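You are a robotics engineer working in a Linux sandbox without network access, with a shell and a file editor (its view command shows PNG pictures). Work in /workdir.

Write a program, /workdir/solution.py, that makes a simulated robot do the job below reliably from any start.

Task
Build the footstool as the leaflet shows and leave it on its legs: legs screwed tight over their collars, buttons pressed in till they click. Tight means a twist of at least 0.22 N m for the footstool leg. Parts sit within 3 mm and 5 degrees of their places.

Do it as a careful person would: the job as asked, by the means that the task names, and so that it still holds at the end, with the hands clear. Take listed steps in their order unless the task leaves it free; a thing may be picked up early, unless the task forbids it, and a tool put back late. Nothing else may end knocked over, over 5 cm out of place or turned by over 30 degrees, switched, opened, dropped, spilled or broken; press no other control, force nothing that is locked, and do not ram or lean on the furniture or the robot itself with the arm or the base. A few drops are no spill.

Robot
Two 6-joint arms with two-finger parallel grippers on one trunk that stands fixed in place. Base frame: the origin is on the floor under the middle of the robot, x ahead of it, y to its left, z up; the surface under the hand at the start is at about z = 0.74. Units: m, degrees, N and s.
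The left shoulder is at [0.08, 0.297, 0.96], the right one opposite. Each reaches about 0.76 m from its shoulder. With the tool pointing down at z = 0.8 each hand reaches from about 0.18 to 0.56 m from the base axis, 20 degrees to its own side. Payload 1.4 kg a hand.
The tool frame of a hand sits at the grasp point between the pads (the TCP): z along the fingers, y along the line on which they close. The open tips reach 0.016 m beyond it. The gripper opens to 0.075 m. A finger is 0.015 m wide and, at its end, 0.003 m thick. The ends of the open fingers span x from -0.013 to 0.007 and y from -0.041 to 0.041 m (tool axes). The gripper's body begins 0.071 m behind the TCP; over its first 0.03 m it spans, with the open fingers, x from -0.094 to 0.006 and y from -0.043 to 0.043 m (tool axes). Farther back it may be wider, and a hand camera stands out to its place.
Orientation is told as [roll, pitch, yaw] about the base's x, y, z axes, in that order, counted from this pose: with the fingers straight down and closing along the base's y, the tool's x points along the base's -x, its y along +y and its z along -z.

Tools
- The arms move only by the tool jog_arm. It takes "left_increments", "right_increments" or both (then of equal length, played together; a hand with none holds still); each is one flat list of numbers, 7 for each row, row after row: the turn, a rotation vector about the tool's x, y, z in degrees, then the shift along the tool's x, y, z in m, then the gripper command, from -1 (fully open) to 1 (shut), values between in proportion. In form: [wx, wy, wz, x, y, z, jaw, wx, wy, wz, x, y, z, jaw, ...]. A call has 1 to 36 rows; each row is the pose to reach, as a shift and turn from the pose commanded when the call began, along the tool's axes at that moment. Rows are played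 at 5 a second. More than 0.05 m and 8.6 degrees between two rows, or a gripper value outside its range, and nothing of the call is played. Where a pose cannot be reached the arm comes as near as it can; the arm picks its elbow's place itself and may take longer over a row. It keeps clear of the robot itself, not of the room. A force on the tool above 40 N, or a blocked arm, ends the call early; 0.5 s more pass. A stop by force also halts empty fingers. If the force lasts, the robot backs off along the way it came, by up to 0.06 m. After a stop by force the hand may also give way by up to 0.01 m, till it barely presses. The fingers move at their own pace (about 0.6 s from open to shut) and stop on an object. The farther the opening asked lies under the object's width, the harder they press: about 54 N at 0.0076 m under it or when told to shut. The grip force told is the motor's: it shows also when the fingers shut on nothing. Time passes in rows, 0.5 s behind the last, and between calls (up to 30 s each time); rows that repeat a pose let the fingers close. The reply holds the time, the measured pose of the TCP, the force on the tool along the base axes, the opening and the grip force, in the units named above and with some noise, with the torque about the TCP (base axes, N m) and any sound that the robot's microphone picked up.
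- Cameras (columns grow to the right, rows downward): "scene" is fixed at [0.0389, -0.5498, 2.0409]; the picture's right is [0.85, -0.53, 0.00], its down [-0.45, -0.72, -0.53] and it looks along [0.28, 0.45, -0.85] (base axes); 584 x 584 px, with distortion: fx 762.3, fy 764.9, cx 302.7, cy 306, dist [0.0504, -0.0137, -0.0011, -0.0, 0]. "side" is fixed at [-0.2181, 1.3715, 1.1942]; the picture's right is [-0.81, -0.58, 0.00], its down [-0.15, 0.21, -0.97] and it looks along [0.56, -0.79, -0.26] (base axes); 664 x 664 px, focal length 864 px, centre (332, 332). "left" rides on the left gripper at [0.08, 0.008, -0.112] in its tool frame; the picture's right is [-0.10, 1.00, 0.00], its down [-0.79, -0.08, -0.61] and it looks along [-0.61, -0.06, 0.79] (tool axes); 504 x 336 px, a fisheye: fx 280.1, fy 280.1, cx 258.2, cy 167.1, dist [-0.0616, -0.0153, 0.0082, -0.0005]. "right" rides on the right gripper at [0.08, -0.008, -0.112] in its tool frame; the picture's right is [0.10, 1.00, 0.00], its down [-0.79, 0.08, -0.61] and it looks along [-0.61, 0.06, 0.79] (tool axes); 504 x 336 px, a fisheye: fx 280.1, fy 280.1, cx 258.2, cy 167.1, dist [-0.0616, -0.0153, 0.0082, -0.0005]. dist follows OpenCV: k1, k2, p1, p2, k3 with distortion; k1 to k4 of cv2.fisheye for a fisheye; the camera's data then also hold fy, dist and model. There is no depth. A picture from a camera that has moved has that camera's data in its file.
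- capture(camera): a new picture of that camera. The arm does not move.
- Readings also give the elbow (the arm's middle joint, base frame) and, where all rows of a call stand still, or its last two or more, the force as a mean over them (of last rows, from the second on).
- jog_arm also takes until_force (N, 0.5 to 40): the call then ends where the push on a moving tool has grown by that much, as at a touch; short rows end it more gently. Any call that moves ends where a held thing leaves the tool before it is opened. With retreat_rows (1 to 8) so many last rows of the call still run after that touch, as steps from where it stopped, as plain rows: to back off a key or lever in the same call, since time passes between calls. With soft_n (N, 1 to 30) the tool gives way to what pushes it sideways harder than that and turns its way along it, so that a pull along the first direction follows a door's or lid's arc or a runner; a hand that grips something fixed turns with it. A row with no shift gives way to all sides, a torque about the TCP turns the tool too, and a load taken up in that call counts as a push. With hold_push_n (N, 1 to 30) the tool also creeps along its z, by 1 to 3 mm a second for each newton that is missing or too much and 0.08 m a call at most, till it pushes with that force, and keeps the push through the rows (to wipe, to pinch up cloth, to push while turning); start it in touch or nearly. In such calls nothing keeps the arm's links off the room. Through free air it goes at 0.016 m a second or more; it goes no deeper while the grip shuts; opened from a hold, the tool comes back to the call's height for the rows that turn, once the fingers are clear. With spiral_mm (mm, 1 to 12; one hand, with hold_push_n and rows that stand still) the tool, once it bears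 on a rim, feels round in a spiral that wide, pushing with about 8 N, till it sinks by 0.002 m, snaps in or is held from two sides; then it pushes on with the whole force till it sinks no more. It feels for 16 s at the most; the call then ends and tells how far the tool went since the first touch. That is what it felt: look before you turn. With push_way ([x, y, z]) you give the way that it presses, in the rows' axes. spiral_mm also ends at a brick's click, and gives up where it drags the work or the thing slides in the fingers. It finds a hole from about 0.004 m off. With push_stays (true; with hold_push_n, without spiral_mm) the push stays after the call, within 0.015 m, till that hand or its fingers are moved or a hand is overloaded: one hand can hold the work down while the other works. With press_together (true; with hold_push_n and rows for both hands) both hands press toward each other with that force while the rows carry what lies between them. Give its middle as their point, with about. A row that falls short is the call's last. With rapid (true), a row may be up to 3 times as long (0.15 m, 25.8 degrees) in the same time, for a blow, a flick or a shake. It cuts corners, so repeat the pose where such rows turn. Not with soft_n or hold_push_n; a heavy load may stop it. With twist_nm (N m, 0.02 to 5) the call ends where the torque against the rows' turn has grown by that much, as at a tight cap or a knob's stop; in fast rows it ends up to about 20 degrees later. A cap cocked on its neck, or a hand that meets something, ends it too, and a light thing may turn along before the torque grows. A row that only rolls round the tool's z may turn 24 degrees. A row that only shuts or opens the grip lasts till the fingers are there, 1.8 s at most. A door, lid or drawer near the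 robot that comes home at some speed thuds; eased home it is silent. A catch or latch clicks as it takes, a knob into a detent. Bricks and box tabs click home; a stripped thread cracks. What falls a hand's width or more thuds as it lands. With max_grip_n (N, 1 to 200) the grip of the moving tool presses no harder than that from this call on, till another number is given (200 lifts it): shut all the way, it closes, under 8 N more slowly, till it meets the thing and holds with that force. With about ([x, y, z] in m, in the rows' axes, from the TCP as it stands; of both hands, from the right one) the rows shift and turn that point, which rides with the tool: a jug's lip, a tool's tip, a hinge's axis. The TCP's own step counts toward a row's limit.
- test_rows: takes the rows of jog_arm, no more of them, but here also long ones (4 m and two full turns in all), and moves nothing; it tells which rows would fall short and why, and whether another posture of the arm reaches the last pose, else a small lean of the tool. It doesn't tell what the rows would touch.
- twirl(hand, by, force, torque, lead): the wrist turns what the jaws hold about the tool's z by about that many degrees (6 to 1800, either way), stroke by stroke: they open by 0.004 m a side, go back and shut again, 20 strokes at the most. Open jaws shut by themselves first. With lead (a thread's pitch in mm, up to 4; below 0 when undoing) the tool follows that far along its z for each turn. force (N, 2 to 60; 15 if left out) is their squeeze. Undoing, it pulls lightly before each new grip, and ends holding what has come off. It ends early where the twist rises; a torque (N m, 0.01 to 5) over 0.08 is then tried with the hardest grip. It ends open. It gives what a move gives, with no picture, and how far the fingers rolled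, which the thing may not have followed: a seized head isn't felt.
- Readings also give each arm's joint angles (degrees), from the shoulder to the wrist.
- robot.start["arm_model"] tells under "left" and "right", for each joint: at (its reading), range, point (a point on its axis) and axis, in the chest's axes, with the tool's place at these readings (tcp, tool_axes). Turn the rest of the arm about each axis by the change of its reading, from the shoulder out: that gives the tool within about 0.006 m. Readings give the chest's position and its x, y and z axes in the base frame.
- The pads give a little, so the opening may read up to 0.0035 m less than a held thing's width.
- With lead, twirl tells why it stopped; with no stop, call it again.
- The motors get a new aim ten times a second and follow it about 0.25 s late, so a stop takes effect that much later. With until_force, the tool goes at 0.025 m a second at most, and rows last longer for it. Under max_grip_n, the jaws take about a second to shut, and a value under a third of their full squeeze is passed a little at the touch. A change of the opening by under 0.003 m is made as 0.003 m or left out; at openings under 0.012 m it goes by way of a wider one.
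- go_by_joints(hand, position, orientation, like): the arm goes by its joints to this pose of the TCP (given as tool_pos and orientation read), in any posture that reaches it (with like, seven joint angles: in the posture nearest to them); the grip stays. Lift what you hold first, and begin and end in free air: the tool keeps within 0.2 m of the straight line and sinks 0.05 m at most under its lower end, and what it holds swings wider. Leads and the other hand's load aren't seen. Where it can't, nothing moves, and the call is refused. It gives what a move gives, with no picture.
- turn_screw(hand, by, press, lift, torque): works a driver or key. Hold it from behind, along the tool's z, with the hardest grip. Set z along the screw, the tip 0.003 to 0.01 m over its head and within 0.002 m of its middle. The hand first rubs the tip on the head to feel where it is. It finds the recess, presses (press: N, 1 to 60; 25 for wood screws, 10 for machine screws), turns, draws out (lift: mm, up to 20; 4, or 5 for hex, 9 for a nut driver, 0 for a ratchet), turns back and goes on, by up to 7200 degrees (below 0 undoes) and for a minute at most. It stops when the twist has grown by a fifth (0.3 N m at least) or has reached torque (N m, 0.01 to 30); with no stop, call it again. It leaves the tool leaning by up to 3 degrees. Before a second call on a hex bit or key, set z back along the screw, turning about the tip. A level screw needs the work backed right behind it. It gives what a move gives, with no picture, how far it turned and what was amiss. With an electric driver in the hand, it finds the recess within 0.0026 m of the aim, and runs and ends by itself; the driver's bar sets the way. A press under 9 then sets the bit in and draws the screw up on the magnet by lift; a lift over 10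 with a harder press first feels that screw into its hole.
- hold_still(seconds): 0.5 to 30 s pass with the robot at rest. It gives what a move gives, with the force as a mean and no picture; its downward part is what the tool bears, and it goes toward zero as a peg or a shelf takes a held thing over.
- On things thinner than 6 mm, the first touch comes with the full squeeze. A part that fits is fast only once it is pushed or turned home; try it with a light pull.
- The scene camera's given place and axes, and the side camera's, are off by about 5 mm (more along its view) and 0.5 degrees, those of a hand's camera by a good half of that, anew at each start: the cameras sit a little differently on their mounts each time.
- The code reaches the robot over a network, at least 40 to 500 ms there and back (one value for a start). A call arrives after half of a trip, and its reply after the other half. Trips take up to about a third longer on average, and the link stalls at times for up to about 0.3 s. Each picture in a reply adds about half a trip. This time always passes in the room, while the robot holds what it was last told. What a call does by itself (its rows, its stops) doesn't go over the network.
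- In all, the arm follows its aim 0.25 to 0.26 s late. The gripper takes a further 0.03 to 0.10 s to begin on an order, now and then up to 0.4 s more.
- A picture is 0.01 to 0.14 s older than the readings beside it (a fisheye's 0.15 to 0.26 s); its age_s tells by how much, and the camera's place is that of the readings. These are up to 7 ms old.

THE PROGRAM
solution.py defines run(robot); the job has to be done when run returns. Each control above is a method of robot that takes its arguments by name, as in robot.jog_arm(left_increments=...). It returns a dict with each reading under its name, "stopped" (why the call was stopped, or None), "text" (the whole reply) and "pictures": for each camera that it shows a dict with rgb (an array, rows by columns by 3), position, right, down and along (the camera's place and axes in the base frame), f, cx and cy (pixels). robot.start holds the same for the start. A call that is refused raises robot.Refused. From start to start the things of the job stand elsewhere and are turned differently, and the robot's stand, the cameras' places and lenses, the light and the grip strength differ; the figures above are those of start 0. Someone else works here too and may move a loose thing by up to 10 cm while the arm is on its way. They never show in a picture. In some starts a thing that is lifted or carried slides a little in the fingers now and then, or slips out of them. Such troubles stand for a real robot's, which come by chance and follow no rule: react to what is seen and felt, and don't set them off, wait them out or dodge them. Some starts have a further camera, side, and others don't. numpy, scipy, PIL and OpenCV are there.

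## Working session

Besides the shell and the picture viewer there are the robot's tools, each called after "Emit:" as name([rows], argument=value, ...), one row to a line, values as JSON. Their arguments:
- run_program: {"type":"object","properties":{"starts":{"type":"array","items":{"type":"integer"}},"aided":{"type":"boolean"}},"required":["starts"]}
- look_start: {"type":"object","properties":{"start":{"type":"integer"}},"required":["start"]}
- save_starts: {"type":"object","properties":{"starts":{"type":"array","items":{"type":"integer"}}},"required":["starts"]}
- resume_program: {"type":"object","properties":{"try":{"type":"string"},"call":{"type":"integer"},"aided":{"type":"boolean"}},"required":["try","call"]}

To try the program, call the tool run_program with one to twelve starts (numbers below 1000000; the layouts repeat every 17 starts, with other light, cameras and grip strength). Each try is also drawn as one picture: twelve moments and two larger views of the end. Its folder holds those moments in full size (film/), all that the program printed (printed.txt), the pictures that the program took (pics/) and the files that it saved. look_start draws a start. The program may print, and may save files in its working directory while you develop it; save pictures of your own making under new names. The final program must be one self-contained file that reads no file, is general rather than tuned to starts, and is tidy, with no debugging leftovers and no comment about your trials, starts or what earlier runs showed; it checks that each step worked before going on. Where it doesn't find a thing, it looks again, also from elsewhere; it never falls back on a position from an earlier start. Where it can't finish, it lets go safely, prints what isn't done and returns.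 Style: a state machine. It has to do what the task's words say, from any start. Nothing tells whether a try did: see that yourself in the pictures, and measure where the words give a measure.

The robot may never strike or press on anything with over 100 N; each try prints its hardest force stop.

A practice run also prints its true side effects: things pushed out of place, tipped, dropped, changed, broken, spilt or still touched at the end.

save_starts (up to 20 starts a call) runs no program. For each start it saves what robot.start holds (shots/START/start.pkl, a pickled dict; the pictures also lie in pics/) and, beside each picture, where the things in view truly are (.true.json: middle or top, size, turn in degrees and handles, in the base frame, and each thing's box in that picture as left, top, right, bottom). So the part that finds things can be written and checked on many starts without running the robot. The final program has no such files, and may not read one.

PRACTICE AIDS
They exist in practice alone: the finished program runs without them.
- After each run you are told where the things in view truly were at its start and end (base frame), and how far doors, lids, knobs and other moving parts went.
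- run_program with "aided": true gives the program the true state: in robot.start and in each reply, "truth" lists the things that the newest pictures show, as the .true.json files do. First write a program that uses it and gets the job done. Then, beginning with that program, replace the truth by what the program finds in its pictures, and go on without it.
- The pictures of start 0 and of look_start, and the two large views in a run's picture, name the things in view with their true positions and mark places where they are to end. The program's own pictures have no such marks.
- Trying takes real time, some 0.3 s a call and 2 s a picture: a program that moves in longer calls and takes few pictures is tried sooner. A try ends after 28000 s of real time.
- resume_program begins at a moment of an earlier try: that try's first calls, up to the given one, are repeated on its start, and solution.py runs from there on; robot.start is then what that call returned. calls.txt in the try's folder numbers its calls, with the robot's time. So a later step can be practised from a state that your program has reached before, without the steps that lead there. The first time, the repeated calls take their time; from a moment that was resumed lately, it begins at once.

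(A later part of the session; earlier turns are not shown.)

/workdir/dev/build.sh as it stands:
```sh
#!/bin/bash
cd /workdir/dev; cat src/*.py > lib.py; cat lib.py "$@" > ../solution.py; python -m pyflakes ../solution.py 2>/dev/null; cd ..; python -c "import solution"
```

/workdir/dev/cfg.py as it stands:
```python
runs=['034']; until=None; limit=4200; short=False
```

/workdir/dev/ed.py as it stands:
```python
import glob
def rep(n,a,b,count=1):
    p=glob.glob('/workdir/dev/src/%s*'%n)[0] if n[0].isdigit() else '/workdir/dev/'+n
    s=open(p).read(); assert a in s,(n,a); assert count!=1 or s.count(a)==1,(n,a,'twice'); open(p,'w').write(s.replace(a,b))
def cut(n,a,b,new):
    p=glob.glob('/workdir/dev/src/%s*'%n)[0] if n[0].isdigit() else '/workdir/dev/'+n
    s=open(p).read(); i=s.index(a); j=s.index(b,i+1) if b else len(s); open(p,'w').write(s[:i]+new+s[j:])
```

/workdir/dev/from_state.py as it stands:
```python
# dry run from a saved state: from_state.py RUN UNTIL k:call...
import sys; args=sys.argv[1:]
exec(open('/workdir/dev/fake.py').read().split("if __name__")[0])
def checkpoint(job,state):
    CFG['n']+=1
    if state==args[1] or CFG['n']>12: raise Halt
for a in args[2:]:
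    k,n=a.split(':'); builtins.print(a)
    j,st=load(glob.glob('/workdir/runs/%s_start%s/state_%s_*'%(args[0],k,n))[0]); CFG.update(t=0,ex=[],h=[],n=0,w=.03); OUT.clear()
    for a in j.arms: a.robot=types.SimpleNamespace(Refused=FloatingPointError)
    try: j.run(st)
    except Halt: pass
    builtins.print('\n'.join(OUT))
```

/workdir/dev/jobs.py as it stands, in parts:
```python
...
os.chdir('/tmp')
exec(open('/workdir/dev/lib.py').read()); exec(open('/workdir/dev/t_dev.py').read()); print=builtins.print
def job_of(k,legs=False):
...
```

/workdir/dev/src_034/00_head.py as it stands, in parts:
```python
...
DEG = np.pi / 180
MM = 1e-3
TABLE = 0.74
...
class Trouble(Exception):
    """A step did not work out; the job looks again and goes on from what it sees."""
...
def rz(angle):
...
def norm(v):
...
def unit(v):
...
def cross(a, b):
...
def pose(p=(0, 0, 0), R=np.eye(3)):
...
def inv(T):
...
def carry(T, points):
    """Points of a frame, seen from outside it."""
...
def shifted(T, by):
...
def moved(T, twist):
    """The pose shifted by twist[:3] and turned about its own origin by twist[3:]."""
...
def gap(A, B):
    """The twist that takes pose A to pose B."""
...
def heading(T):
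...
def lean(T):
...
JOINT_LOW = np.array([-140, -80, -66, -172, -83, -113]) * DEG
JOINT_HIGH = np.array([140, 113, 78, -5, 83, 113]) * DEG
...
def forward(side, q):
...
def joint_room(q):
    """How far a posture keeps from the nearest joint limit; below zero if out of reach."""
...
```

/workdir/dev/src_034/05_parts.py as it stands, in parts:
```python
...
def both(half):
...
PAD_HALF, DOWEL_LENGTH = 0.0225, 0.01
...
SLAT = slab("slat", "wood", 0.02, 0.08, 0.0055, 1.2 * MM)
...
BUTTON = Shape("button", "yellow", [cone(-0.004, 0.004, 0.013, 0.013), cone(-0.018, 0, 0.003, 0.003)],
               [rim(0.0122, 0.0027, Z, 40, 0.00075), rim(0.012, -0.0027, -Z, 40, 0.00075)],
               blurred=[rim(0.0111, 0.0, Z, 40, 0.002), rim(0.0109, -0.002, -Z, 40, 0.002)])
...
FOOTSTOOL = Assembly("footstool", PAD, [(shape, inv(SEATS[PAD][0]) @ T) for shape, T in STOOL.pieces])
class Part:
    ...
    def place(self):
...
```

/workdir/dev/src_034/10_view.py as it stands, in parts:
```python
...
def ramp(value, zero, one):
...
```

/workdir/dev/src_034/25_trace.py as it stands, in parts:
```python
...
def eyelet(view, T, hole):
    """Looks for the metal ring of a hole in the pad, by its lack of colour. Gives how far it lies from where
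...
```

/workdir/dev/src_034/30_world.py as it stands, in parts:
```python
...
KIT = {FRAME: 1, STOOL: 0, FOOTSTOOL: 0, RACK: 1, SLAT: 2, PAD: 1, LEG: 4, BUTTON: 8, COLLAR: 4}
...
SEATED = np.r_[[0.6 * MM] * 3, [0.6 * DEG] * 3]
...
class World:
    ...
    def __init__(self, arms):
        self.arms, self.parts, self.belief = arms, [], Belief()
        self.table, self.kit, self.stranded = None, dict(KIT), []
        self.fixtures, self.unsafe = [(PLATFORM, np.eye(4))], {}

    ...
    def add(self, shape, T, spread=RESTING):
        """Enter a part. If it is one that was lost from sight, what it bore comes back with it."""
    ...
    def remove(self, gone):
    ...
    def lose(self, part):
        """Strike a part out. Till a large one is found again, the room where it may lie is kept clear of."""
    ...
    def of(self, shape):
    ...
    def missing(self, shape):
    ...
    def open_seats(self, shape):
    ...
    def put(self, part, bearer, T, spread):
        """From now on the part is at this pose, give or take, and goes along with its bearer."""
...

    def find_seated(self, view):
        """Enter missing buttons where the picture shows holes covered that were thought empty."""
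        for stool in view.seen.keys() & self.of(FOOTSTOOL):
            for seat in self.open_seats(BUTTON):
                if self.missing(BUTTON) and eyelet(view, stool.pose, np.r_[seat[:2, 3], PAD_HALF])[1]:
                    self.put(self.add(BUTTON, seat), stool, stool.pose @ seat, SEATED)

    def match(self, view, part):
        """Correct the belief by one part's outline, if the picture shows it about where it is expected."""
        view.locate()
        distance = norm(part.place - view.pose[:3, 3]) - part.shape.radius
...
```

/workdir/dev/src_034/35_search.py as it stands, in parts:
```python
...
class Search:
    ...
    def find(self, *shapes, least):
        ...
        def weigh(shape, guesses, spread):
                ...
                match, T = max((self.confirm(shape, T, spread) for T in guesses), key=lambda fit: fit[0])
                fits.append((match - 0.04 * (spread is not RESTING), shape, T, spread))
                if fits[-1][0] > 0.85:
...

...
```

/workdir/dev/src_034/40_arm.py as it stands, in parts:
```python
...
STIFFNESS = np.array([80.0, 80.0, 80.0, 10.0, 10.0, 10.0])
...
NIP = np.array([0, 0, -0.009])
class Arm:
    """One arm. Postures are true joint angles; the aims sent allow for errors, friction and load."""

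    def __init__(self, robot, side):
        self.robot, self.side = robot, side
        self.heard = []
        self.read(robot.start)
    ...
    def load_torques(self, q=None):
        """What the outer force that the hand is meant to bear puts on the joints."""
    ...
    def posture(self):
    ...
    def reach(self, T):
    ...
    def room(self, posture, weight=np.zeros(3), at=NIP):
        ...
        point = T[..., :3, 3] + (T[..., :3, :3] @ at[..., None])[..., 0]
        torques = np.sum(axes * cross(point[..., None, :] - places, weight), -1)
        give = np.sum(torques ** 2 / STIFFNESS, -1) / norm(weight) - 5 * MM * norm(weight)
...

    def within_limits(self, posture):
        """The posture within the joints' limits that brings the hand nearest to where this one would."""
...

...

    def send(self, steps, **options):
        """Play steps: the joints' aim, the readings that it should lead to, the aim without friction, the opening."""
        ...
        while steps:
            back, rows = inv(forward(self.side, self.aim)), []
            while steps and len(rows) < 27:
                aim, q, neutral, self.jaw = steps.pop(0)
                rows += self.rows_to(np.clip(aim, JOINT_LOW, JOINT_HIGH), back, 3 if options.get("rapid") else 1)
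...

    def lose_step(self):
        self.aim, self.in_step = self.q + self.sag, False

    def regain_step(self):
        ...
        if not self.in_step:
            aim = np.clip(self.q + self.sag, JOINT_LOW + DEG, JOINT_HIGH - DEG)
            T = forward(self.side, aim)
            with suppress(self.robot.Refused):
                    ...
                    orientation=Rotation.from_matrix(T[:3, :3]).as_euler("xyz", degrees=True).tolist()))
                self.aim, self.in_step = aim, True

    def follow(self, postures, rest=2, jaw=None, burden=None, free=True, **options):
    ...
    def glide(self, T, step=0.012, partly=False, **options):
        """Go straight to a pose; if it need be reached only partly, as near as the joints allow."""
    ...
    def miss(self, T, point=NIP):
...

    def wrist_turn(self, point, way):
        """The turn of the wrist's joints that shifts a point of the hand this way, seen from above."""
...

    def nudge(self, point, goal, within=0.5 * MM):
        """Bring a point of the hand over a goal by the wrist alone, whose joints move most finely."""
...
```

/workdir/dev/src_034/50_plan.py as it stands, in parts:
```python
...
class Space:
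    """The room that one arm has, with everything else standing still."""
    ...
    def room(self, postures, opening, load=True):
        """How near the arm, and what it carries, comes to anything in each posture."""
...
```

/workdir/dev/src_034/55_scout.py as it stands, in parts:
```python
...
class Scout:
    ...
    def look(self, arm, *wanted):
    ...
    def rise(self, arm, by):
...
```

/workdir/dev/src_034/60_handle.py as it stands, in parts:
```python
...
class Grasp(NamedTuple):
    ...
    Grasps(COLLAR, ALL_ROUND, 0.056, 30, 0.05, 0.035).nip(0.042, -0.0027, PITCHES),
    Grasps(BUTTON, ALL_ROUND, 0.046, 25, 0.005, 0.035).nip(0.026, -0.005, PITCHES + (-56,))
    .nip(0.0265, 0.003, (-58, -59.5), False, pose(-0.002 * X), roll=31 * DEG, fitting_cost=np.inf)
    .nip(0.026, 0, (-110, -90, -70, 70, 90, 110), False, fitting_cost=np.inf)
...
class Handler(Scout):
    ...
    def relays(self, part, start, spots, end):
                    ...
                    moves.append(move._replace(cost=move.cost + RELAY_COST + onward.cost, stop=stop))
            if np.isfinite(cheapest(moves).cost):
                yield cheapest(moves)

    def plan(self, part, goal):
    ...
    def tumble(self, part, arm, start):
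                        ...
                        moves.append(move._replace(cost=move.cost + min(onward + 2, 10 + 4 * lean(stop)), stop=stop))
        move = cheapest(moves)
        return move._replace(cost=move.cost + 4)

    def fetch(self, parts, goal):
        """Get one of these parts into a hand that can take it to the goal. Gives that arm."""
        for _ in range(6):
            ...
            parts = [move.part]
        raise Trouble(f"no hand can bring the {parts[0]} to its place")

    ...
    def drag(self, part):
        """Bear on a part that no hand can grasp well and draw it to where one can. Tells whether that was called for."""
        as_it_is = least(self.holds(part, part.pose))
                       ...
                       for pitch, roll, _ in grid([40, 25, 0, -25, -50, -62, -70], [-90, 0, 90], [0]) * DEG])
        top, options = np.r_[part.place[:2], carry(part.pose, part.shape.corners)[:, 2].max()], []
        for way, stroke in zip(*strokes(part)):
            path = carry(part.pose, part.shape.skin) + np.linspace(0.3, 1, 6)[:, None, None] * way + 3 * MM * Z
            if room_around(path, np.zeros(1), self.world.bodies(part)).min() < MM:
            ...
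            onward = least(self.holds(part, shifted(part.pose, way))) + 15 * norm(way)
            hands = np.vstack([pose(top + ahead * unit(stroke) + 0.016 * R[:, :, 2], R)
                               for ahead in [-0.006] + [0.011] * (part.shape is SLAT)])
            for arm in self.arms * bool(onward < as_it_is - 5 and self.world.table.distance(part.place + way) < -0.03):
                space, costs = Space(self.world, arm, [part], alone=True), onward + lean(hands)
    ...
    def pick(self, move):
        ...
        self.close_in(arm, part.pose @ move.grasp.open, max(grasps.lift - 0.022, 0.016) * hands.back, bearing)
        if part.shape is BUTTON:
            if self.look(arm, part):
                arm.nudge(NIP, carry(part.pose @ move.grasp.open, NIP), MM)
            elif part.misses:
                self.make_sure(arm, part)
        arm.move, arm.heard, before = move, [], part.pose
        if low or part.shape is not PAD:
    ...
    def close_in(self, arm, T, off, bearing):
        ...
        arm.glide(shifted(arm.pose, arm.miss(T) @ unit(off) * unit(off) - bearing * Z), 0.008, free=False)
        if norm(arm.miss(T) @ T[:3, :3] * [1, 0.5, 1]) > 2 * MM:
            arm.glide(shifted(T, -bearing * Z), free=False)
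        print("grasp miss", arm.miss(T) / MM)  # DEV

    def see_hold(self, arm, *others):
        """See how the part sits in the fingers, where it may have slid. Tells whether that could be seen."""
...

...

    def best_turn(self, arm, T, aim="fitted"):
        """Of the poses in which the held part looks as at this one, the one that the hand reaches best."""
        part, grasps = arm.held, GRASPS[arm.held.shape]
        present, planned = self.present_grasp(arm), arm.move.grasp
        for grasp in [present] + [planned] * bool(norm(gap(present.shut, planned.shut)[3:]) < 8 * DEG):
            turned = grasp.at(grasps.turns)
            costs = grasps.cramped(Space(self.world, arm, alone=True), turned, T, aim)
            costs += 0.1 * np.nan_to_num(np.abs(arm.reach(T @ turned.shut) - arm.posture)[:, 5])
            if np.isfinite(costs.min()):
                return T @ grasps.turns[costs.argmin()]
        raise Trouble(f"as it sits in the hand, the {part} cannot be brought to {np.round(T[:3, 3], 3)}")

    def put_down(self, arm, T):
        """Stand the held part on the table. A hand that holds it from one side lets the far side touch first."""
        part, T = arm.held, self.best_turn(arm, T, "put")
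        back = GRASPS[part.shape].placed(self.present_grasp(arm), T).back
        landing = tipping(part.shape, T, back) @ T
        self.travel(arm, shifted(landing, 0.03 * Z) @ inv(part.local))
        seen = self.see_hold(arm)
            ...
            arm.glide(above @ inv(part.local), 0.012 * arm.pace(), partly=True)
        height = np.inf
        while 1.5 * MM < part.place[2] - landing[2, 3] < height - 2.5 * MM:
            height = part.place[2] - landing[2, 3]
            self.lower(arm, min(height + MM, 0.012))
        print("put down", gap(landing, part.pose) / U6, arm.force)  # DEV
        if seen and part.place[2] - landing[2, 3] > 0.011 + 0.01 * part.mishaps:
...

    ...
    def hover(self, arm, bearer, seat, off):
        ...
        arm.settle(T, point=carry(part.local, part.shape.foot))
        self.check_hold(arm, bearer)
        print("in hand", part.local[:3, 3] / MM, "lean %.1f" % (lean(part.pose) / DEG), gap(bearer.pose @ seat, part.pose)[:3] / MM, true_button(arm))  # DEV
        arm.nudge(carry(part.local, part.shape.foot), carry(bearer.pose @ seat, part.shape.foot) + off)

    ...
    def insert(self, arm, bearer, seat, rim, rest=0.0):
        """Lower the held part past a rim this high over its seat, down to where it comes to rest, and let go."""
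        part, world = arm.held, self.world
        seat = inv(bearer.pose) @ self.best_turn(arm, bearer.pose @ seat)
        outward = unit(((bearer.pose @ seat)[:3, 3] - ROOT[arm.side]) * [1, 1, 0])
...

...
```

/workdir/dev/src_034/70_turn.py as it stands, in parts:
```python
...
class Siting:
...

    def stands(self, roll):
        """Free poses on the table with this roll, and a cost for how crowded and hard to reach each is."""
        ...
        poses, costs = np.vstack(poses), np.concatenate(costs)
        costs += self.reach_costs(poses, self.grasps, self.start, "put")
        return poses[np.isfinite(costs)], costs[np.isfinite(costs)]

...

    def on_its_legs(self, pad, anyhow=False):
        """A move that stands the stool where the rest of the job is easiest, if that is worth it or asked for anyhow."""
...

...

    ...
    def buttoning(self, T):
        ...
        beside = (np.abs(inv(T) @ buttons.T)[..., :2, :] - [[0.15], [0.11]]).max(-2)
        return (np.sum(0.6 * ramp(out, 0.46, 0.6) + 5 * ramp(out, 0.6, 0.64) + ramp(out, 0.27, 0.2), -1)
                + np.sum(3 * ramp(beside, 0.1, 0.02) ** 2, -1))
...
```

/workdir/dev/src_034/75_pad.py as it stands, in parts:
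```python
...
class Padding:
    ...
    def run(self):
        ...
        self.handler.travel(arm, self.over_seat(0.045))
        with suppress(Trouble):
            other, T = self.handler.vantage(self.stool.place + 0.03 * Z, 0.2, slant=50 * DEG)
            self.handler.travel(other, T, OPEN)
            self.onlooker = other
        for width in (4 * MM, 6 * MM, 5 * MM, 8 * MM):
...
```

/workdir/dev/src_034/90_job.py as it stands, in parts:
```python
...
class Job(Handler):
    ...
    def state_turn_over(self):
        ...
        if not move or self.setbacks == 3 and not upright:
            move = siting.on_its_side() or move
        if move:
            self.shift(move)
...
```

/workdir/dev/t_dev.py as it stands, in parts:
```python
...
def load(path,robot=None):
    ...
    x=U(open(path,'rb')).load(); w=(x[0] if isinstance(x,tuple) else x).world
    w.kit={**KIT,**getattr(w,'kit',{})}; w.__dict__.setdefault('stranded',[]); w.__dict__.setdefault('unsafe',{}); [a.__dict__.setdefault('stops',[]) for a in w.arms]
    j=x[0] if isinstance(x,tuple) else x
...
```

```bash
cd /workdir/dev; python - <<'E'
from ed import *
cut('40','''        torques = np.sum(axes * cross(point''','''    def within_limits''','''        give = np.sum(axes * cross(point[..., None, :] - places, weight), -1) / STIFFNESS
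        sinking = np.nan_to_num(give ** 2 @ STIFFNESS / norm(weight) - 5 * MM * norm(weight))
        off = np.nan_to_num(norm(np.sum(give[..., None] * cross(axes, T[..., None, :3, 3] - places), -2)))
        return np.min([joint_room(q), joint_room(q - give) + 2 * DEG, np.interp(sinking, [0.02, 0.045, 0.06], [90, 10, 1.55]) * DEG,
                       np.interp(off, [0.045, 0.068, 0.082, 0.11], [90, 6, 2.5, 1.55]) * DEG], 0)

''')
rep('40','''            back, rows = inv(forward(self.side, self.aim)), []
            while steps and len(rows) < 27:
''','''            back, rows, later = inv(forward(self.side, self.aim)), [], len(steps) - self.pause(steps)
            while len(steps) > later and len(rows) < self.ROWS:
''')
rep('40','''    def send(self, steps, **options):''','''    def pause(self, steps):
        """After how many steps to end a call: late, but where a load does not draw the hand far off its aim."""
        if len(steps) <= self.ROWS:
            return len(steps)
        read, aimed = (forward(self.side, np.array([step[i] for step in steps[2:self.ROWS]]))[:, :3, 3] for i in (1, 2))
        return self.ROWS - np.maximum(norm(aimed - read), 0.062)[::-1].argmin()

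    def send(self, steps, **options):''')
rep('40','''friction and load."""

''','''friction and load."""

    ROWS = 30

''')
rep('40','''        self.aim, self.in_step = self.q + self.sag, False
''','''        self.aim, self.in_step = self.holding_aim(), False
''')
rep('40','''    def lose_step(self):''','''    def holding_aim(self):
        """The aim that keeps the hand where it is, with any weight that it bears."""
        aim = self.q + self.sag - self.load_torques() / STIFFNESS * bool(self.held and self.burden[2] < 0)
        return np.clip(aim, JOINT_LOW + DEG, JOINT_HIGH - DEG)

    def lose_step(self):''')
rep('40','''            aim = np.clip(self.q + self.sag, JOINT_LOW + DEG, JOINT_HIGH - DEG)
''','''            aim = self.holding_aim()
''')
rep('40','''                self.aim, self.in_step = aim, True
''','''                self.aim, self.in_step = (self.q.copy(), False) if self.reply["stopped"] else (aim, True)
''')
rep('40','''    def wrist_turn(self''','''    def home_in(self, T, push=np.zeros(3)):
        """Bring the open fingers to a grasp, aiming the farther beyond it the longer they fall short."""
        for _ in range(3):
            if norm(self.miss(T) @ T[:3, :3] * [1, 0.5, 1]) > 2 * MM:
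                self.glide(shifted(T, push), free=False, partly=True)
                push = push + 0.6 * np.clip(self.miss(T), -5 * MM, 5 * MM)

    def wrist_turn(self''')
rep('60','''        if norm(arm.miss(T) @ T[:3, :3] * [1, 0.5, 1]) > 2 * MM:
            arm.glide(shifted(T, -bearing * Z), free=False)
''','''        arm.home_in(T, -bearing * Z)
''')
rep('60','''        if part.shape is BUTTON:
            if self.look(arm, part):
                arm.nudge(NIP, carry(part.pose @ move.grasp.open, NIP), MM)
            elif part.misses:
                self.make_sure(arm, part)
''','''        if part.shape is BUTTON:
            self.take_fine_aim(move)
''')
rep('60','''    def see_hold(self''','''    def take_fine_aim(self, move):
        """Look once more with the fingers round a small part, and centre them on it."""
        arm, part = move.arm, move.part
        if self.look(arm, part):
            T = part.pose @ move.grasp.open
            arm.home_in(T)
            arm.nudge(NIP, carry(T, NIP), MM * (1 + ramp(lean(T), 35 * DEG, 60 * DEG)))
            if arm.miss(T)[2] < -2 * MM:
                self.lower(arm, -arm.miss(T)[2])
            print("fine miss", arm.miss(T) / MM)  # DEV
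        elif part.misses:
            self.make_sure(arm, part)

    def see_hold(self''')
E
grep -n "regain_step\|lose_step\|load_torques() / STIFFNESS - self.q" src/*.py; sed -n 1,119p src/65_screw.py
```

```text
src/40_arm.py:140:        self.regain_step()
src/40_arm.py:153:                self.lose_step()
src/40_arm.py:164:    def lose_step(self):
src/40_arm.py:167:    def regain_step(self):
src/40_arm.py:186:        idle = self.aim + self.load_torques() / STIFFNESS - self.q - self.sag
src/40_arm.py:255:                self.lose_step()
src/40_arm.py:263:            self.lose_step()


# ---------------------------------------------------------------- screwing a leg on

class Screwing:
    """Turns a leg down its bolt in strokes, slowly and by feel near the thread's end, then tightens it."""

    OPENING, GRIP, FREE_TURN, TIGHT = 0.044, 30, 1330 * DEG, 0.34

    def __init__(self, handler, leg):
        self.handler, self.world, self.leg = handler, handler.world, leg
        options = []
        yaws = np.arange(-180, 181, 5) * DEG
        for self.arm in handler.arms:
            space = Space(self.world, self.arm, [leg], alone=True)
            for self.pitch in np.array([10, 0, -10, -18, -26, -34, -42, -50, -58]) * DEG:
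                postures = self.arm.reach(self.hand(yaws))
                free = (space.room(postures, self.OPENING) > 0.012) & (self.arm.room(postures) > 7 * DEG) & (postures[:, 2] > -40 * DEG)
                for run in np.split(np.arange(len(yaws)), np.flatnonzero(~free)):
                    run = yaws[run[free[run]]]
                    if len(run) > 5:
                        merit = min(run[-1] - run[0], 200 * DEG) - 15 * self.swing()
                        options.append((merit, self.arm, self.pitch, run[-1], run[0]))
        if not options:
            raise Trouble(f"no hand can turn the {leg}")
        _, self.arm, self.pitch, self.first, self.last = max(options, key=lambda option: option[0])

    def hand(self, yaw):
        R = rz(yaw) @ ry(self.pitch)
        return pose(carry(self.leg.pose, 0.038 * Z) - R @ NIP, R)

    def swing(self):
        """The radius of the circle on which the wrist goes round the leg; a wide one drags the frame."""
        return abs((ry(self.pitch) @ (LINKS[5] + NIP))[0])

    def yaw(self):
        middle = (self.first + self.last) / 2
        return middle + heading(rz(-middle) @ self.arm.pose[:3, :3] @ ry(-self.pitch))

    def sweep(self, end, step=15 * DEG, **options):
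        start = self.yaw()
        count = int(abs(end - start) / step) + 2
        steps = np.minimum(1, np.minimum(np.arange(count) + 1, np.arange(count)[::-1] + 0.7) / 2)
        postures = self.arm.reach(self.hand(start + (end - start) * np.cumsum(steps) / steps.sum()))
        if self.arm.room(postures).min() < 0:
            raise Trouble(f"the {self.leg} has moved out of reach")
        self.arm.follow(postures, rapid=step > 7 * DEG, rest=1, **options)

    def shut(self, squeeze):
        self.arm.grip(0, max_grip_n=squeeze)
        if not 0.022 < self.arm.opening < 0.034:
            raise Trouble(f"the fingers missed the {self.leg}")

    def twist(self):
        arm = self.arm
        return (arm.torque + cross(arm.pose[:3, 3] - self.leg.place, arm.force))[2]

    def watch(self):
        self.world.doubt(self.leg.bearer, 2 * NUDGED)
        self.world.doubt(self.leg, np.eye(6)[2] * MM)
        if not (self.handler.look(self.arm, self.leg.bearer) and self.leg.misses < 2 or self.handler.look(self.arm, self.leg)):
            if self.leg.misses > 1:
                self.handler.lose(self.leg)
            raise Trouble(f"the {self.leg} is not seen on its bolt")

    def run(self):
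        arm, leg, middle = self.arm, self.leg, (self.first + self.last) / 2
        print("screw", arm.side, self.pitch / DEG, self.first / DEG, self.last / DEG)  # DEV
        before = leg.bearer.pose  # DEV
        self.handler.travel(arm, Space(self.world, arm).way_off(self.hand(middle), 0.045, self.OPENING), self.OPENING)
        self.watch()
        arm.glide(self.hand(middle))
        start = leg.place
        while not leg.fast and norm(leg.place - start) < 0.012:
            if leg.turned > 2.2 * self.FREE_TURN:
                raise Trouble(f"the {leg} turns without getting tight")
            if self.stroke():
                self.tighten(middle + 10 * DEG)
        print("frame moved", gap(before, leg.bearer.pose) / U6)  # DEV
        self.handler.rise(arm, 0.045)

    def stroke(self):
        """Go back, grip, turn and let go. Tells whether the turn met resistance."""
        arm, leg = self.arm, self.leg
        self.sweep(self.first)
        arm.settle(self.hand(self.first), 4 * MM)
        m1 = arm.miss(self.hand(self.first)) / MM  # DEV
        self.shut(self.GRIP)
        free_end = max(self.last, self.first - self.FREE_TURN + leg.turned)
        if free_end < self.first - 30 * DEG:
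            self.sweep(free_end, np.interp(self.swing(), [0.04, 0.1], [15, 7]) * DEG, free=False)
        if free_end > self.last + 15 * DEG:
            self.sweep(self.last, 5 * DEG, free=False, twist_nm=0.15)
        leg.turned += self.first - self.yaw()
        resisted, astray = arm.reply["stopped"] or self.twist() > 0.25, arm.miss(self.hand(self.yaw()))
        print("stroke %.0f twist %.2f" % (leg.turned / DEG, self.twist()), m1, astray / MM, arm.force, arm.opening)  # DEV
        arm.grip(self.OPENING)
        if norm(astray) > 6 * MM:
            self.watch()
        return resisted

    def tighten(self, yaw):
        """Turn on in small steps with the hardest grip, bearing down so that the frame stays."""
        arm = self.arm
        self.sweep(yaw + 4 * DEG)
        self.watch()
        arm.glide(self.hand(yaw))
        unloaded, twists = self.twist(), []
        self.shut(200)
        arm.burden_at = NIP
        while len(twists) < 8 and not self.leg.fast:
            yaw -= 3 * DEG
            arm.glide(self.hand(yaw), 0.004, burden=6 * Z, free=False)
            twists.append(self.twist() - unloaded)
            self.leg.fast = len(twists) > 2 and min(twists[-2:]) > self.TIGHT
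        arm.follow([arm.posture], burden=np.zeros(3), free=False, rest=0)
        arm.grip(self.OPENING)
        self.watch()
        print("tighten", round(unloaded, 2), np.array(twists), "leg height %.1f" % (self.leg.local[2, 3] / MM + 85.5))  # DEV
```

```bash
cd /workdir/dev; python - <<'E'
from ed import *
# put_back: rise only if cramped
rep('90','''        with suppress(Trouble):
            self.rise(arm, 0.02)
''','''        with suppress(Trouble):
            if Space(self.world, arm).room(arm.posture[None], arm.opening)[0] < 0.02:
                self.rise(arm, 0.02)
''')
# put_down stall
rep('60','''        height = np.inf
        while 1.5 * MM < part.place[2] - landing[2, 3] < height - 2.5 * MM:
            height = part.place[2] - landing[2, 3]
            self.lower(arm, min(height + MM, 0.012))
''','''        for near, stride in ((1.5 * MM, 0.012), (8 * MM, 0.02)):
            height = np.inf
            while near < part.place[2] - landing[2, 3] < height - 2.5 * MM:
                height = part.place[2] - landing[2, 3]
                self.lower(arm, min(height + near / 1.5, stride))
''')
# seats tried
rep('30','''        self.table, self.kit, self.stranded = None, dict(KIT), []''','''        self.table, self.kit, self.stranded, self.tried_seats = None, dict(KIT), [], []''')
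cut('30','''    def find_seated''','''    def match(''','''    def find_seated(self, view):
        """Enter a missing button where the picture shows a hole covered that one has been brought to."""
        for stool in view.seen.keys() & self.of(FOOTSTOOL):
            for seat in self.open_seats(BUTTON):
                hole = (*seat[:2, 3], PAD_HALF)
                if self.missing(BUTTON) and hole[:2] in self.tried_holes and eyelet(view, stool.pose, np.array(hole))[1]:
                    self.tried_holes.remove(hole[:2])
                    self.put(self.add(BUTTON, seat), stool, stool.pose @ seat, SEATED)

''')
rep('30','self.tried_seats = None, dict(KIT), [], []','self.tried_holes = None, dict(KIT), [], set()')
rep('t_dev.py',"w.__dict__.setdefault('unsafe',{});","w.__dict__.setdefault('unsafe',{}); w.__dict__.setdefault('tried_holes',set());")
rep('60','''        part, world = arm.held, self.world
        seat = inv(bearer.pose)''','''        part, world, hole = arm.held, self.world, tuple(seat[:2, 3])
        seat = inv(bearer.pose)''')
rep('60','''        self.check_hold(arm, bearer)
        for nearer''','''        self.check_hold(arm, bearer)
        world.tried_holes.add(hole)
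        for nearer''')
# no plan: look for the part anew
rep('60','''        raise Trouble(f"no hand can bring the {parts[0]} to its place")''','''        self.lose(parts[0])
        raise Trouble(f"no hand can bring the {parts[0]} to its place")''')
# slats at a flat height lie flat
rep('35','''                fits.append((match - 0.04''','''                for lie in self.lies:
                    if lie.shape is shape is SLAT and not lie.tilt and abs(TABLE + lie.poses[0, 2, 3] - T[2, 3]) < 2 * MM:
                        T, spread = pose(T[:3, 3], rz(heading(T))), lie.spread
                fits.append((match - 0.04''')
# far holes
rep('70','0.6 * ramp(out, 0.46, 0.6) + 5 * ramp(out, 0.6, 0.64)','0.6 * ramp(out, 0.46, 0.6) + 12 * ramp(out, 0.56, 0.64)')
rep('60','''.nip(0.026, -0.005, PITCHES + (-56,))
''','''.nip(0.026, -0.005, PITCHES[:-2])
    .nip(0.026, -0.005, [-48], fitting_cost=3).nip(0.026, -0.005, (-52, -56), fitting_cost=6)
''')
# lean tolerance
cut('60','''    def best_turn''','''    def put_down''','''    def best_turn(self, arm, T, aim="fitted"):
        """Of the poses in which the held part looks as at this one, the one that the hand reaches best.
        A button that has turned a little in the fingers may be left to lean."""
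        part, grasps, options = arm.held, GRASPS[arm.held.shape], []
        present, planned = self.present_grasp(arm), arm.move.grasp
        slant = pose(part.shape.foot, (planned.shut @ part.local)[:3, :3]) @ pose(-part.shape.foot)
        ways = [(present, 0, np.eye(4)), (planned, 2, slant) if part.shape is BUTTON else (planned, 100, np.eye(4))]
        for grasp, cost, slant in ways[:1 + (norm(gap(present.shut, planned.shut)[3:]) < 9 * DEG)]:
            turned = grasp.at(grasps.turns)
            costs = cost + grasps.cramped(Space(self.world, arm, alone=True), turned, T, aim)
            costs += 0.1 * np.nan_to_num(np.abs(arm.reach(T @ turned.shut) - arm.posture)[:, 5])
            options.append((costs.min(), T @ grasps.turns[costs.argmin()] @ slant))
        cost, best = min(options, key=lambda option: option[0])
        if cost == np.inf:
            raise Trouble(f"as it sits in the hand, the {part} cannot be brought to {np.round(T[:3, 3], 3)}")
        return best

''')
# sweep buttons rather than bear on them
rep('60','''        top, options = np.r_[part.place[:2], carry(part.pose, part.shape.corners)[:, 2].max()], []
''','''        top, options = np.r_[part.place[:2], carry(part.pose, part.shape.corners)[:, 2].max()], []
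        top, aheads = {SLAT: (top, (-0.006, 0.011)), BUTTON: (part.place - 3 * MM * Z, [-0.026])}.get(part.shape, (top, [-0.006]))
''')
rep('60','''            hands = np.vstack([pose(top + ahead * unit(stroke) + 0.016 * R[:, :, 2], R)
                               for ahead in [-0.006] + [0.011] * (part.shape is SLAT)])
''','''            hands = np.vstack([pose(top + ahead * unit(stroke) + 0.016 * R[:, :, 2], R) for ahead in aheads])
''')
rep('60','''"""Bear on a part that no hand can grasp well and draw it to where one can. Tells whether that was called for."""''','''"""Draw or push a part that no hand can grasp well to where one can. Tells whether that was called for."""''')
# relays: a laid-down button may roll round
rep('60','''            if np.isfinite(cheapest(moves).cost):
                yield cheapest(moves)
''','''            move = cheapest(moves)
            if np.isfinite(move.cost):
                rolled = [moved(move.stop, np.eye(6)[5] * by) for by in both(50 * DEG) if part.shape is BUTTON]
                yield move._replace(cost=move.cost + sum(1.5 * ramp(least(self.holds(part, T)), 3, 9) for T in rolled))
''')
# turn the upturned stool about
rep('70','''    def stands(self, roll):''','''    def stands(self, roll, start=None):''')
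rep('70','''self.grasps, self.start, "put")
        return poses[''','''self.grasps, start or self.start, "put")
        return poses[''')
rep('70','''    def on_its_legs(''','''    def turned_about(self):
        """A move that leaves the stool legs up, but so that a hand can take it on to its side from there."""
        def onward(T):
            return least(self.handler.holds(self.part, T, among=useful))

        sides, costs = self.stands(ON_ITS_SIDE, self.bottom_only)
        costs += self.reach_costs(sides, self.grasps, self.edge_only, "taken")
        useful = {arm: (self.grasp_costs(arm, sides, self.grasps, rows.min(1), "put") + costs).min(1, keepdims=True, initial=np.inf)
                  for arm, rows in self.bottom_only.items()}
        poses, costs = self.stands(np.pi)
        later = [self.reach_costs(poses @ pose(R=rz(by)), self.grasps, useful, "taken") for by in both(5 * DEG)]
        costs[norm((poses - self.part.pose) @ [0.2, 0, 0, 1]) < 0.025] = np.inf
        move = self.choose(poses, costs + np.max(later, 0), onward, 8)
        return move if np.isfinite(move.cost) else None

    def on_its_legs(''')
rep('90','''            move = siting.on_its_side() or move
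''','''            move = siting.on_its_side() or move or siting.turned_about()
''')
E
bash build.sh t_dev.py; time python from_state.py 034 slats 57:786 | cut -c1-150
```

```text
57:786
shift stool at [0.386, -0.022, 0.753] left cost 6.3 pitch 165 [0.37 0.02 0.75] 60
shift stool at [0.368, 0.018, 0.753] left cost 3.8 pitch 170 [ 0.39 -0.03  0.84] 15
shift stool at [0.392, -0.03, 0.841] right cost 19.2 pitch 20 [0.42 0.02 0.89] 75
shift button at [0.437, -0.239, 0.757] right cost 1.8 pitch 0 [ 0.43 -0.48  0.75] 180
fine miss [0. 0. 0.]
shift stool at [0.416, 0.018, 0.89] right cost 22.6 pitch 20 [ 0.44 -0.05  0.89] 68
rest 16.282478620654963 [ 0.91  0.88  0.89 13.6 ]
real	1m13.600s
user	1m12.951s
sys	0m0.450s
```

```bash
cd /workdir/dev; mkdir -p /tmp/old; cp /tmp/dry*.txt /tmp/old/; cat sum2.sh; time timeout 575 python fake.py
```

```text
for k in ${@:-$(seq 0 16)}; do echo "--- $k buttons: $(grep '^fetch button' /tmp/dry$k.txt | awk '{printf "%s%.0f%s ",substr($7,1,1),$9,($12=="False"?"":"*")}') $(tail -1 /tmp/dry$k.txt)";  grep -v '^==\|^screw\|^fetch button\|^fetch collar\|^fetch leg\|shift button\|shift slat\|shift frame' /tmp/dry$k.txt | sed 's/ at .[^]]*]//;s/shift stool//;s/fetch //;s/ False//;s/cost //'| cut -c1-90 | uniq | head -9 | tr '\n' ';'; echo; done
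real	9m34.624s
user	18m34.033s
sys	0m9.765s
```

```bash
cd /workdir/dev; D=$(for k in $(seq 0 16); do [ /tmp/dry$k.txt -nt /tmp/old/dry0.txt ] && echo $k; done); echo $D; R=$(for k in $(seq 0 16); do [ /tmp/dry$k.txt -nt /tmp/old/dry0.txt ] || echo $k; done); echo rest $R; (nohup python fake.py $R >/dev/null 2>&1 &) ; bash sum2.sh $D | sed 's/fine miss[^;]*;//g; s/slat [^;]*;//g' | cut -c1-420
```

```text
0 1 2 3 4 5 6 7 8 9 10 11 12 13 14 15 16
rest
--- 0 buttons: l3 l4* l2 l3* l1 l1 l1 r2* l1 l1 l2  == end cpu 52 t 1513
 left 3.2 pitch 170 [0.49 0.38 0.84] 135; left 16.1 pitch 90 [0.49 0.31 0.89] 142; left 13.7 pitch 20 [0.54 0.33 0.89] 120;rest 9.461919561036336 [1.13 1.3  0.8  6.23];
--- 1 buttons: l3 l1 l2 l1 l1 r4* l2 r2 r3* l1  == end cpu 53 t 1400
 left 3.0 pitch 170 [0.44 0.16 0.84] 38; left 12.5 pitch 90 [0.46 0.19 0.89] 7;rest 8.885749848034699 [0.45 0.75 0.83 6.85];pad left 6.8 pitch 74;
--- 2 buttons: l3 r5* l2 l4 l1 l1 r3* l1 r3* l1 l2  == end cpu 55 t 1525
 left 3.2 pitch 170 [0.51 0.35 0.84] 128; left 19.2 pitch 90 [0.51 0.38 0.89] 82; left 11.2 pitch 20 [0.51 0.33 0.89] 45;rest 9.231002590806034 [0.79 1.15 3.66 3.63];pad left 3.6 pitch 72;
--- 3 buttons: r6* l4 l4 r3 r4* l1 r3* l1 r3* l1 r1 r2  == end cpu 63 t 1499
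 left 2.7 pitch 170 [ 0.37 -0.08  0.84] 7; left 12.3 pitch 90 [0.46 0.09 0.89] 0;rest 8.057831146499908 [0.92 1.28 1.01 4.84];pad left 4.8 pitch 74;
--- 4 buttons: l4 l4 r3* l1 r3* l1 r3 r2* l1 r1 r2* l0  == end cpu 94 t 1587
 left 2.9 pitch 170 [0.42 0.11 0.84] 98; right 19.0 pitch 90 [0.46 0.07 0.89] 38; left 13.5 pitch 20 [0.49 0.14 0.89] 7;rest 10.476955196935027 [1.04 0.77 0.78 7.89];pad left 7.9 pitch 74;
--- 5 buttons: r3 r2 r3 r2 r5* l3 r1 r5* l1 r1  == end cpu 78 t 1548
 left 3.0 pitch 170 [0.39 0.09 0.84] 90; left 21.3 pitch 90 [0.46 0.11 0.89] 142; left 34.4 pitch 28 [0.42 0.07 0.89] 120;rest 25.151531430958585 [ 0.7   1.1   0.62 22.73];shift pad left 25.7 pitch 67 [0.51 0.52 0.77] 7;
--- 6 buttons: r3 r4* l2 r2 r1 r3* l1 r2 r3 r2  == end cpu 74 t 1464
 left 3.1 pitch 170 [ 0.39 -0.08  0.84] 7; right 18.5 pitch 20 [ 0.37 -0.03  0.89] 23; right 23.8 pitch 20 [ 0.49 -0.01  0.89] 75;rest 16.79434784256207 [ 1.68  1.27  1.07 12.78];pad left 12.8 pitch 71;
--- 7 buttons: l3 l2 l1 l2 l0 r3* l1 r2* l1 r2* l1  == end cpu 70 t 1626
 left 3.1 pitch 170 [0.46 0.28 0.84] 120; left 20.6 pitch 90 [0.44 0.23 0.89] 120; left 14.2 pitch 28 [0.46 0.26 0.89] 23;rest 12.460916282065801 [ 0.29  0.66  0.8  10.72];pad left 10.7 pitch 74;
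--- 8 buttons: r4* l2 l1 l1 r2 r4* l1 r2 r4* l1 r3  == end cpu 78 t 1712
shift leg right 3.4 pitch 44 [ 0.55 -0.1   0.8 ] -0; left 3.1 pitch 170 [0.51 0.14 0.84] 105; left 23.7 pitch 90 [0.46 0.14 0.89] 120; left 56.5 pitch 20 [0.46 0.11 0.89] 128;rest 45.51835215341162 [ 0.75  0.57  0.53 43.66];
--- 9 buttons: l1 l2 l3 r3* l1 r2* l0 l2 l2 r3* l0  == end cpu 76 t 1503
 left 2.9 pitch 170 [0.46 0.21 0.84] 45; left 23.4 pitch 90 [0.44 0.16 0.89] 23; left 47.6 pitch 20 [0.44 0.23 0.89] 45;rest 37.13562177808348 [ 0.07  0.78  0.4  35.89]; left 44.9 pitch 20 [0.44 0.31 0.89] 30;shift pad left 38.2 pitch 71 [0.58 0.62 0.77] 60;
--- 10 buttons: l3 r4* l2 r4* l2 l1 l1 r2* l0 r2* l0 r2* l0  == end cpu 62 t 1637
 left 3.0 pitch 170 [0.46 0.16 0.84] 38; left 23.3 pitch 90 [0.46 0.23 0.89] 30; left 25.0 pitch 20 [0.51 0.23 0.89] 128;rest 19.835270940808595 [ 0.88  0.64  1.95 16.36];pad left 16.4 pitch 65;
--- 11 buttons: l2 l1 r2 l2 r2 l2 l16 r18* l1  == end cpu 70 t 1450
drag drag  left 3.1 pitch 170 [0.42 0.16 0.84] 38; left 11.5 pitch 90 [0.44 0.11 0.89] 0;rest 8.50531955744328 [0.98 1.56 1.24 4.72];
--- 12 buttons: r5* l2 l2 r5* l2 r6* l2 r3* l1 r2* l0 r2 r9* l2  == end cpu 54 t 1553
 left 3.0 pitch 170 [0.46 0.16 0.84] 38; left 15.0 pitch 90 [0.49 0.19 0.89] 7;rest 14.538943620962007 [ 0.75  1.09  1.2  11.5 ];pad left 11.5 pitch 74;
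--- 13 buttons: l1 l3 r2 r1 r4* l2 r3 r2 r10  == end cpu 88 t 1429
drag drag  left 2.8 pitch 170 [ 0.37 -0.05  0.84] 7; right 18.8 pitch 90 [0.44 0.07 0.89] 52; left 29.6 pitch 10 [0.44 0.09 0.89] 52;rest 22.302547844613077 [ 0.35  0.44  0.39 21.13];
--- 14 buttons: r1 r2 r0 l1 r3 r6* r4 r1 r2  == end cpu 49 t 1440
 left 3.0 pitch 170 [ 0.42 -0.03  0.84] 15; right 15.2 pitch 20 [0.39 0.09 0.89] 112;rest 15.429570414251344 [ 0.18  0.7   2.52 12.03];pad left 12.0 pitch 74;
--- 15 buttons: l3 r6* l3 l1 r5 r3* l1 r2 r3* l1 r3  == end cpu 61 t 1532
 left 3.1 pitch 170 [0.46 0.14 0.84] 98; left 17.1 pitch 90 [0.51 0.19 0.89] 52; left 9.2 pitch 20 [0.49 0.16 0.89] 23;rest 6.361233385025416 [0.74 0.69 0.77 4.16];pad left 4.2 pitch 72;
--- 16 buttons: l6 l4* l1 l1 l0 l2 r2* l0 r2* l0 r3* l1  == end cpu 47 t 1465
 left 3.0 pitch 170 [0.46 0.26 0.84] 52; left 12.5 pitch 90 [0.49 0.28 0.89] 23;rest 8.950862991816727 [0.56 1.26 1.33 5.81];pad left 5.8 pitch 74;
```

```bash
pkill -f fake.py; cd /tmp; for k in 4 5 8 9 10 13 14; do for d in old/ ""; do echo -n "$k $d: "; grep "^shift stool\|^rest\|pad\|^turn_over" ${d}dry$k.txt | grep -v "==" | sed 's/ at .[^]]*]//;s/shift stool//;s/ False//;s/cost //; s/rest [0-9.]*/rest/; s/  */ /g' | tr '\n' ';'; echo; done; done
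```

```text
4 old/:  left 2.9 pitch 170 [0.42 0.11 0.84] 98; right 18.5 pitch 90 [0.46 0.07 0.89] 38; left 13.2 pitch 28 [0.49 0.04 0.89] 7;rest [1.76 1.63 1.61 4.91];fetch pad left 4.9 pitch 72;
4 :  left 2.9 pitch 170 [0.42 0.11 0.84] 98; right 19.0 pitch 90 [0.46 0.07 0.89] 38; left 13.5 pitch 20 [0.49 0.14 0.89] 7;rest [1.04 0.77 0.78 7.89];fetch pad left 7.9 pitch 74;
5 old/:  left 3.0 pitch 170 [0.39 0.09 0.84] 90; left 21.3 pitch 90 [0.46 0.11 0.89] 142; left 34.4 pitch 28 [0.42 0.07 0.89] 120;rest [ 0.7 1.1 0.62 22.73];shift pad left 25.7 pitch 67 [0.51 0.52 0.77] 7;fetch pad left 11.4 pitch 74;
5 :  left 3.0 pitch 170 [0.39 0.09 0.84] 90; left 21.3 pitch 90 [0.46 0.11 0.89] 142; left 34.4 pitch 28 [0.42 0.07 0.89] 120;rest [ 0.7 1.1 0.62 22.73];shift pad left 25.7 pitch 67 [0.51 0.52 0.77] 7;fetch pad left 11.4 pitch 74;
8 old/:  left 3.1 pitch 170 [0.51 0.14 0.84] 105; left 23.7 pitch 90 [0.46 0.14 0.89] 120; left 56.5 pitch 20 [0.46 0.11 0.89] 128;rest [ 0.75 0.57 0.53 43.66];shift pad left 38.5 pitch 67 [0.58 0.55 0.77] 7;fetch pad left 11.6 pitch 74;
8 :  left 3.1 pitch 170 [0.51 0.14 0.84] 105; left 23.7 pitch 90 [0.46 0.14 0.89] 120; left 56.5 pitch 20 [0.46 0.11 0.89] 128;rest [ 0.75 0.57 0.53 43.66];shift pad left 38.5 pitch 67 [0.58 0.55 0.77] 7;fetch pad left 11.6 pitch 74;
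9 old/:  left 2.9 pitch 170 [0.46 0.21 0.84] 45; left 23.4 pitch 90 [0.46 0.21 0.89] 30; left 47.6 pitch 20 [0.44 0.23 0.89] 45;rest [ 0.07 0.78 0.4 35.89]; left 44.9 pitch 20 [0.44 0.31 0.89] 30;shift pad left 38.2 pitch 71 [0.58 0.62 0.77] 60;fetch pad left 11.8 pitch 74;
9 :  left 2.9 pitch 170 [0.46 0.21 0.84] 45; left 23.4 pitch 90 [0.44 0.16 0.89] 23; left 47.6 pitch 20 [0.44 0.23 0.89] 45;rest [ 0.07 0.78 0.4 35.89]; left 44.9 pitch 20 [0.44 0.31 0.89] 30;shift pad left 38.2 pitch 71 [0.58 0.62 0.77] 60;fetch pad left 11.8 pitch 74;
10 old/:  left 3.0 pitch 170 [0.46 0.16 0.84] 38; right 21.1 pitch 40 [0.49 0.14 0.89] 105; left 24.1 pitch 20 [0.51 0.19 0.89] 120;rest [ 1.39 0.7 1.98 15.45];fetch pad left 15.4 pitch 65;
10 :  left 3.0 pitch 170 [0.46 0.16 0.84] 38; left 23.3 pitch 90 [0.46 0.23 0.89] 30; left 25.0 pitch 20 [0.51 0.23 0.89] 128;rest [ 0.88 0.64 1.95 16.36];fetch pad left 16.4 pitch 65;
13 old/:  left 2.8 pitch 170 [ 0.37 -0.05 0.84] 7; right 17.7 pitch 90 [0.44 0.11 0.89] 52;rest [ 0.16 0.42 0.36 24.1 ];fetch pad left 24.1 pitch 67;
13 :  left 2.8 pitch 170 [ 0.37 -0.05 0.84] 7; right 18.8 pitch 90 [0.44 0.07 0.89] 52; left 29.6 pitch 10 [0.44 0.09 0.89] 52;rest [ 0.35 0.44 0.39 21.13];fetch pad left 21.1 pitch 67;
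14 old/:  left 3.0 pitch 170 [ 0.44 -0.01 0.84] 23; right 16.6 pitch 28 [0.44 0.09 0.89] 112; left 19.3 pitch 28 [0.54 0.11 0.89] 105;rest [2.54 1.66 2.92 6.9 ];fetch pad left 6.9 pitch 72;
14 :  left 3.0 pitch 170 [ 0.42 -0.03 0.84] 15; right 15.2 pitch 20 [0.39 0.09 0.89] 112;rest [ 0.18 0.7 2.52 12.03];fetch pad left 12.0 pitch 74;
```

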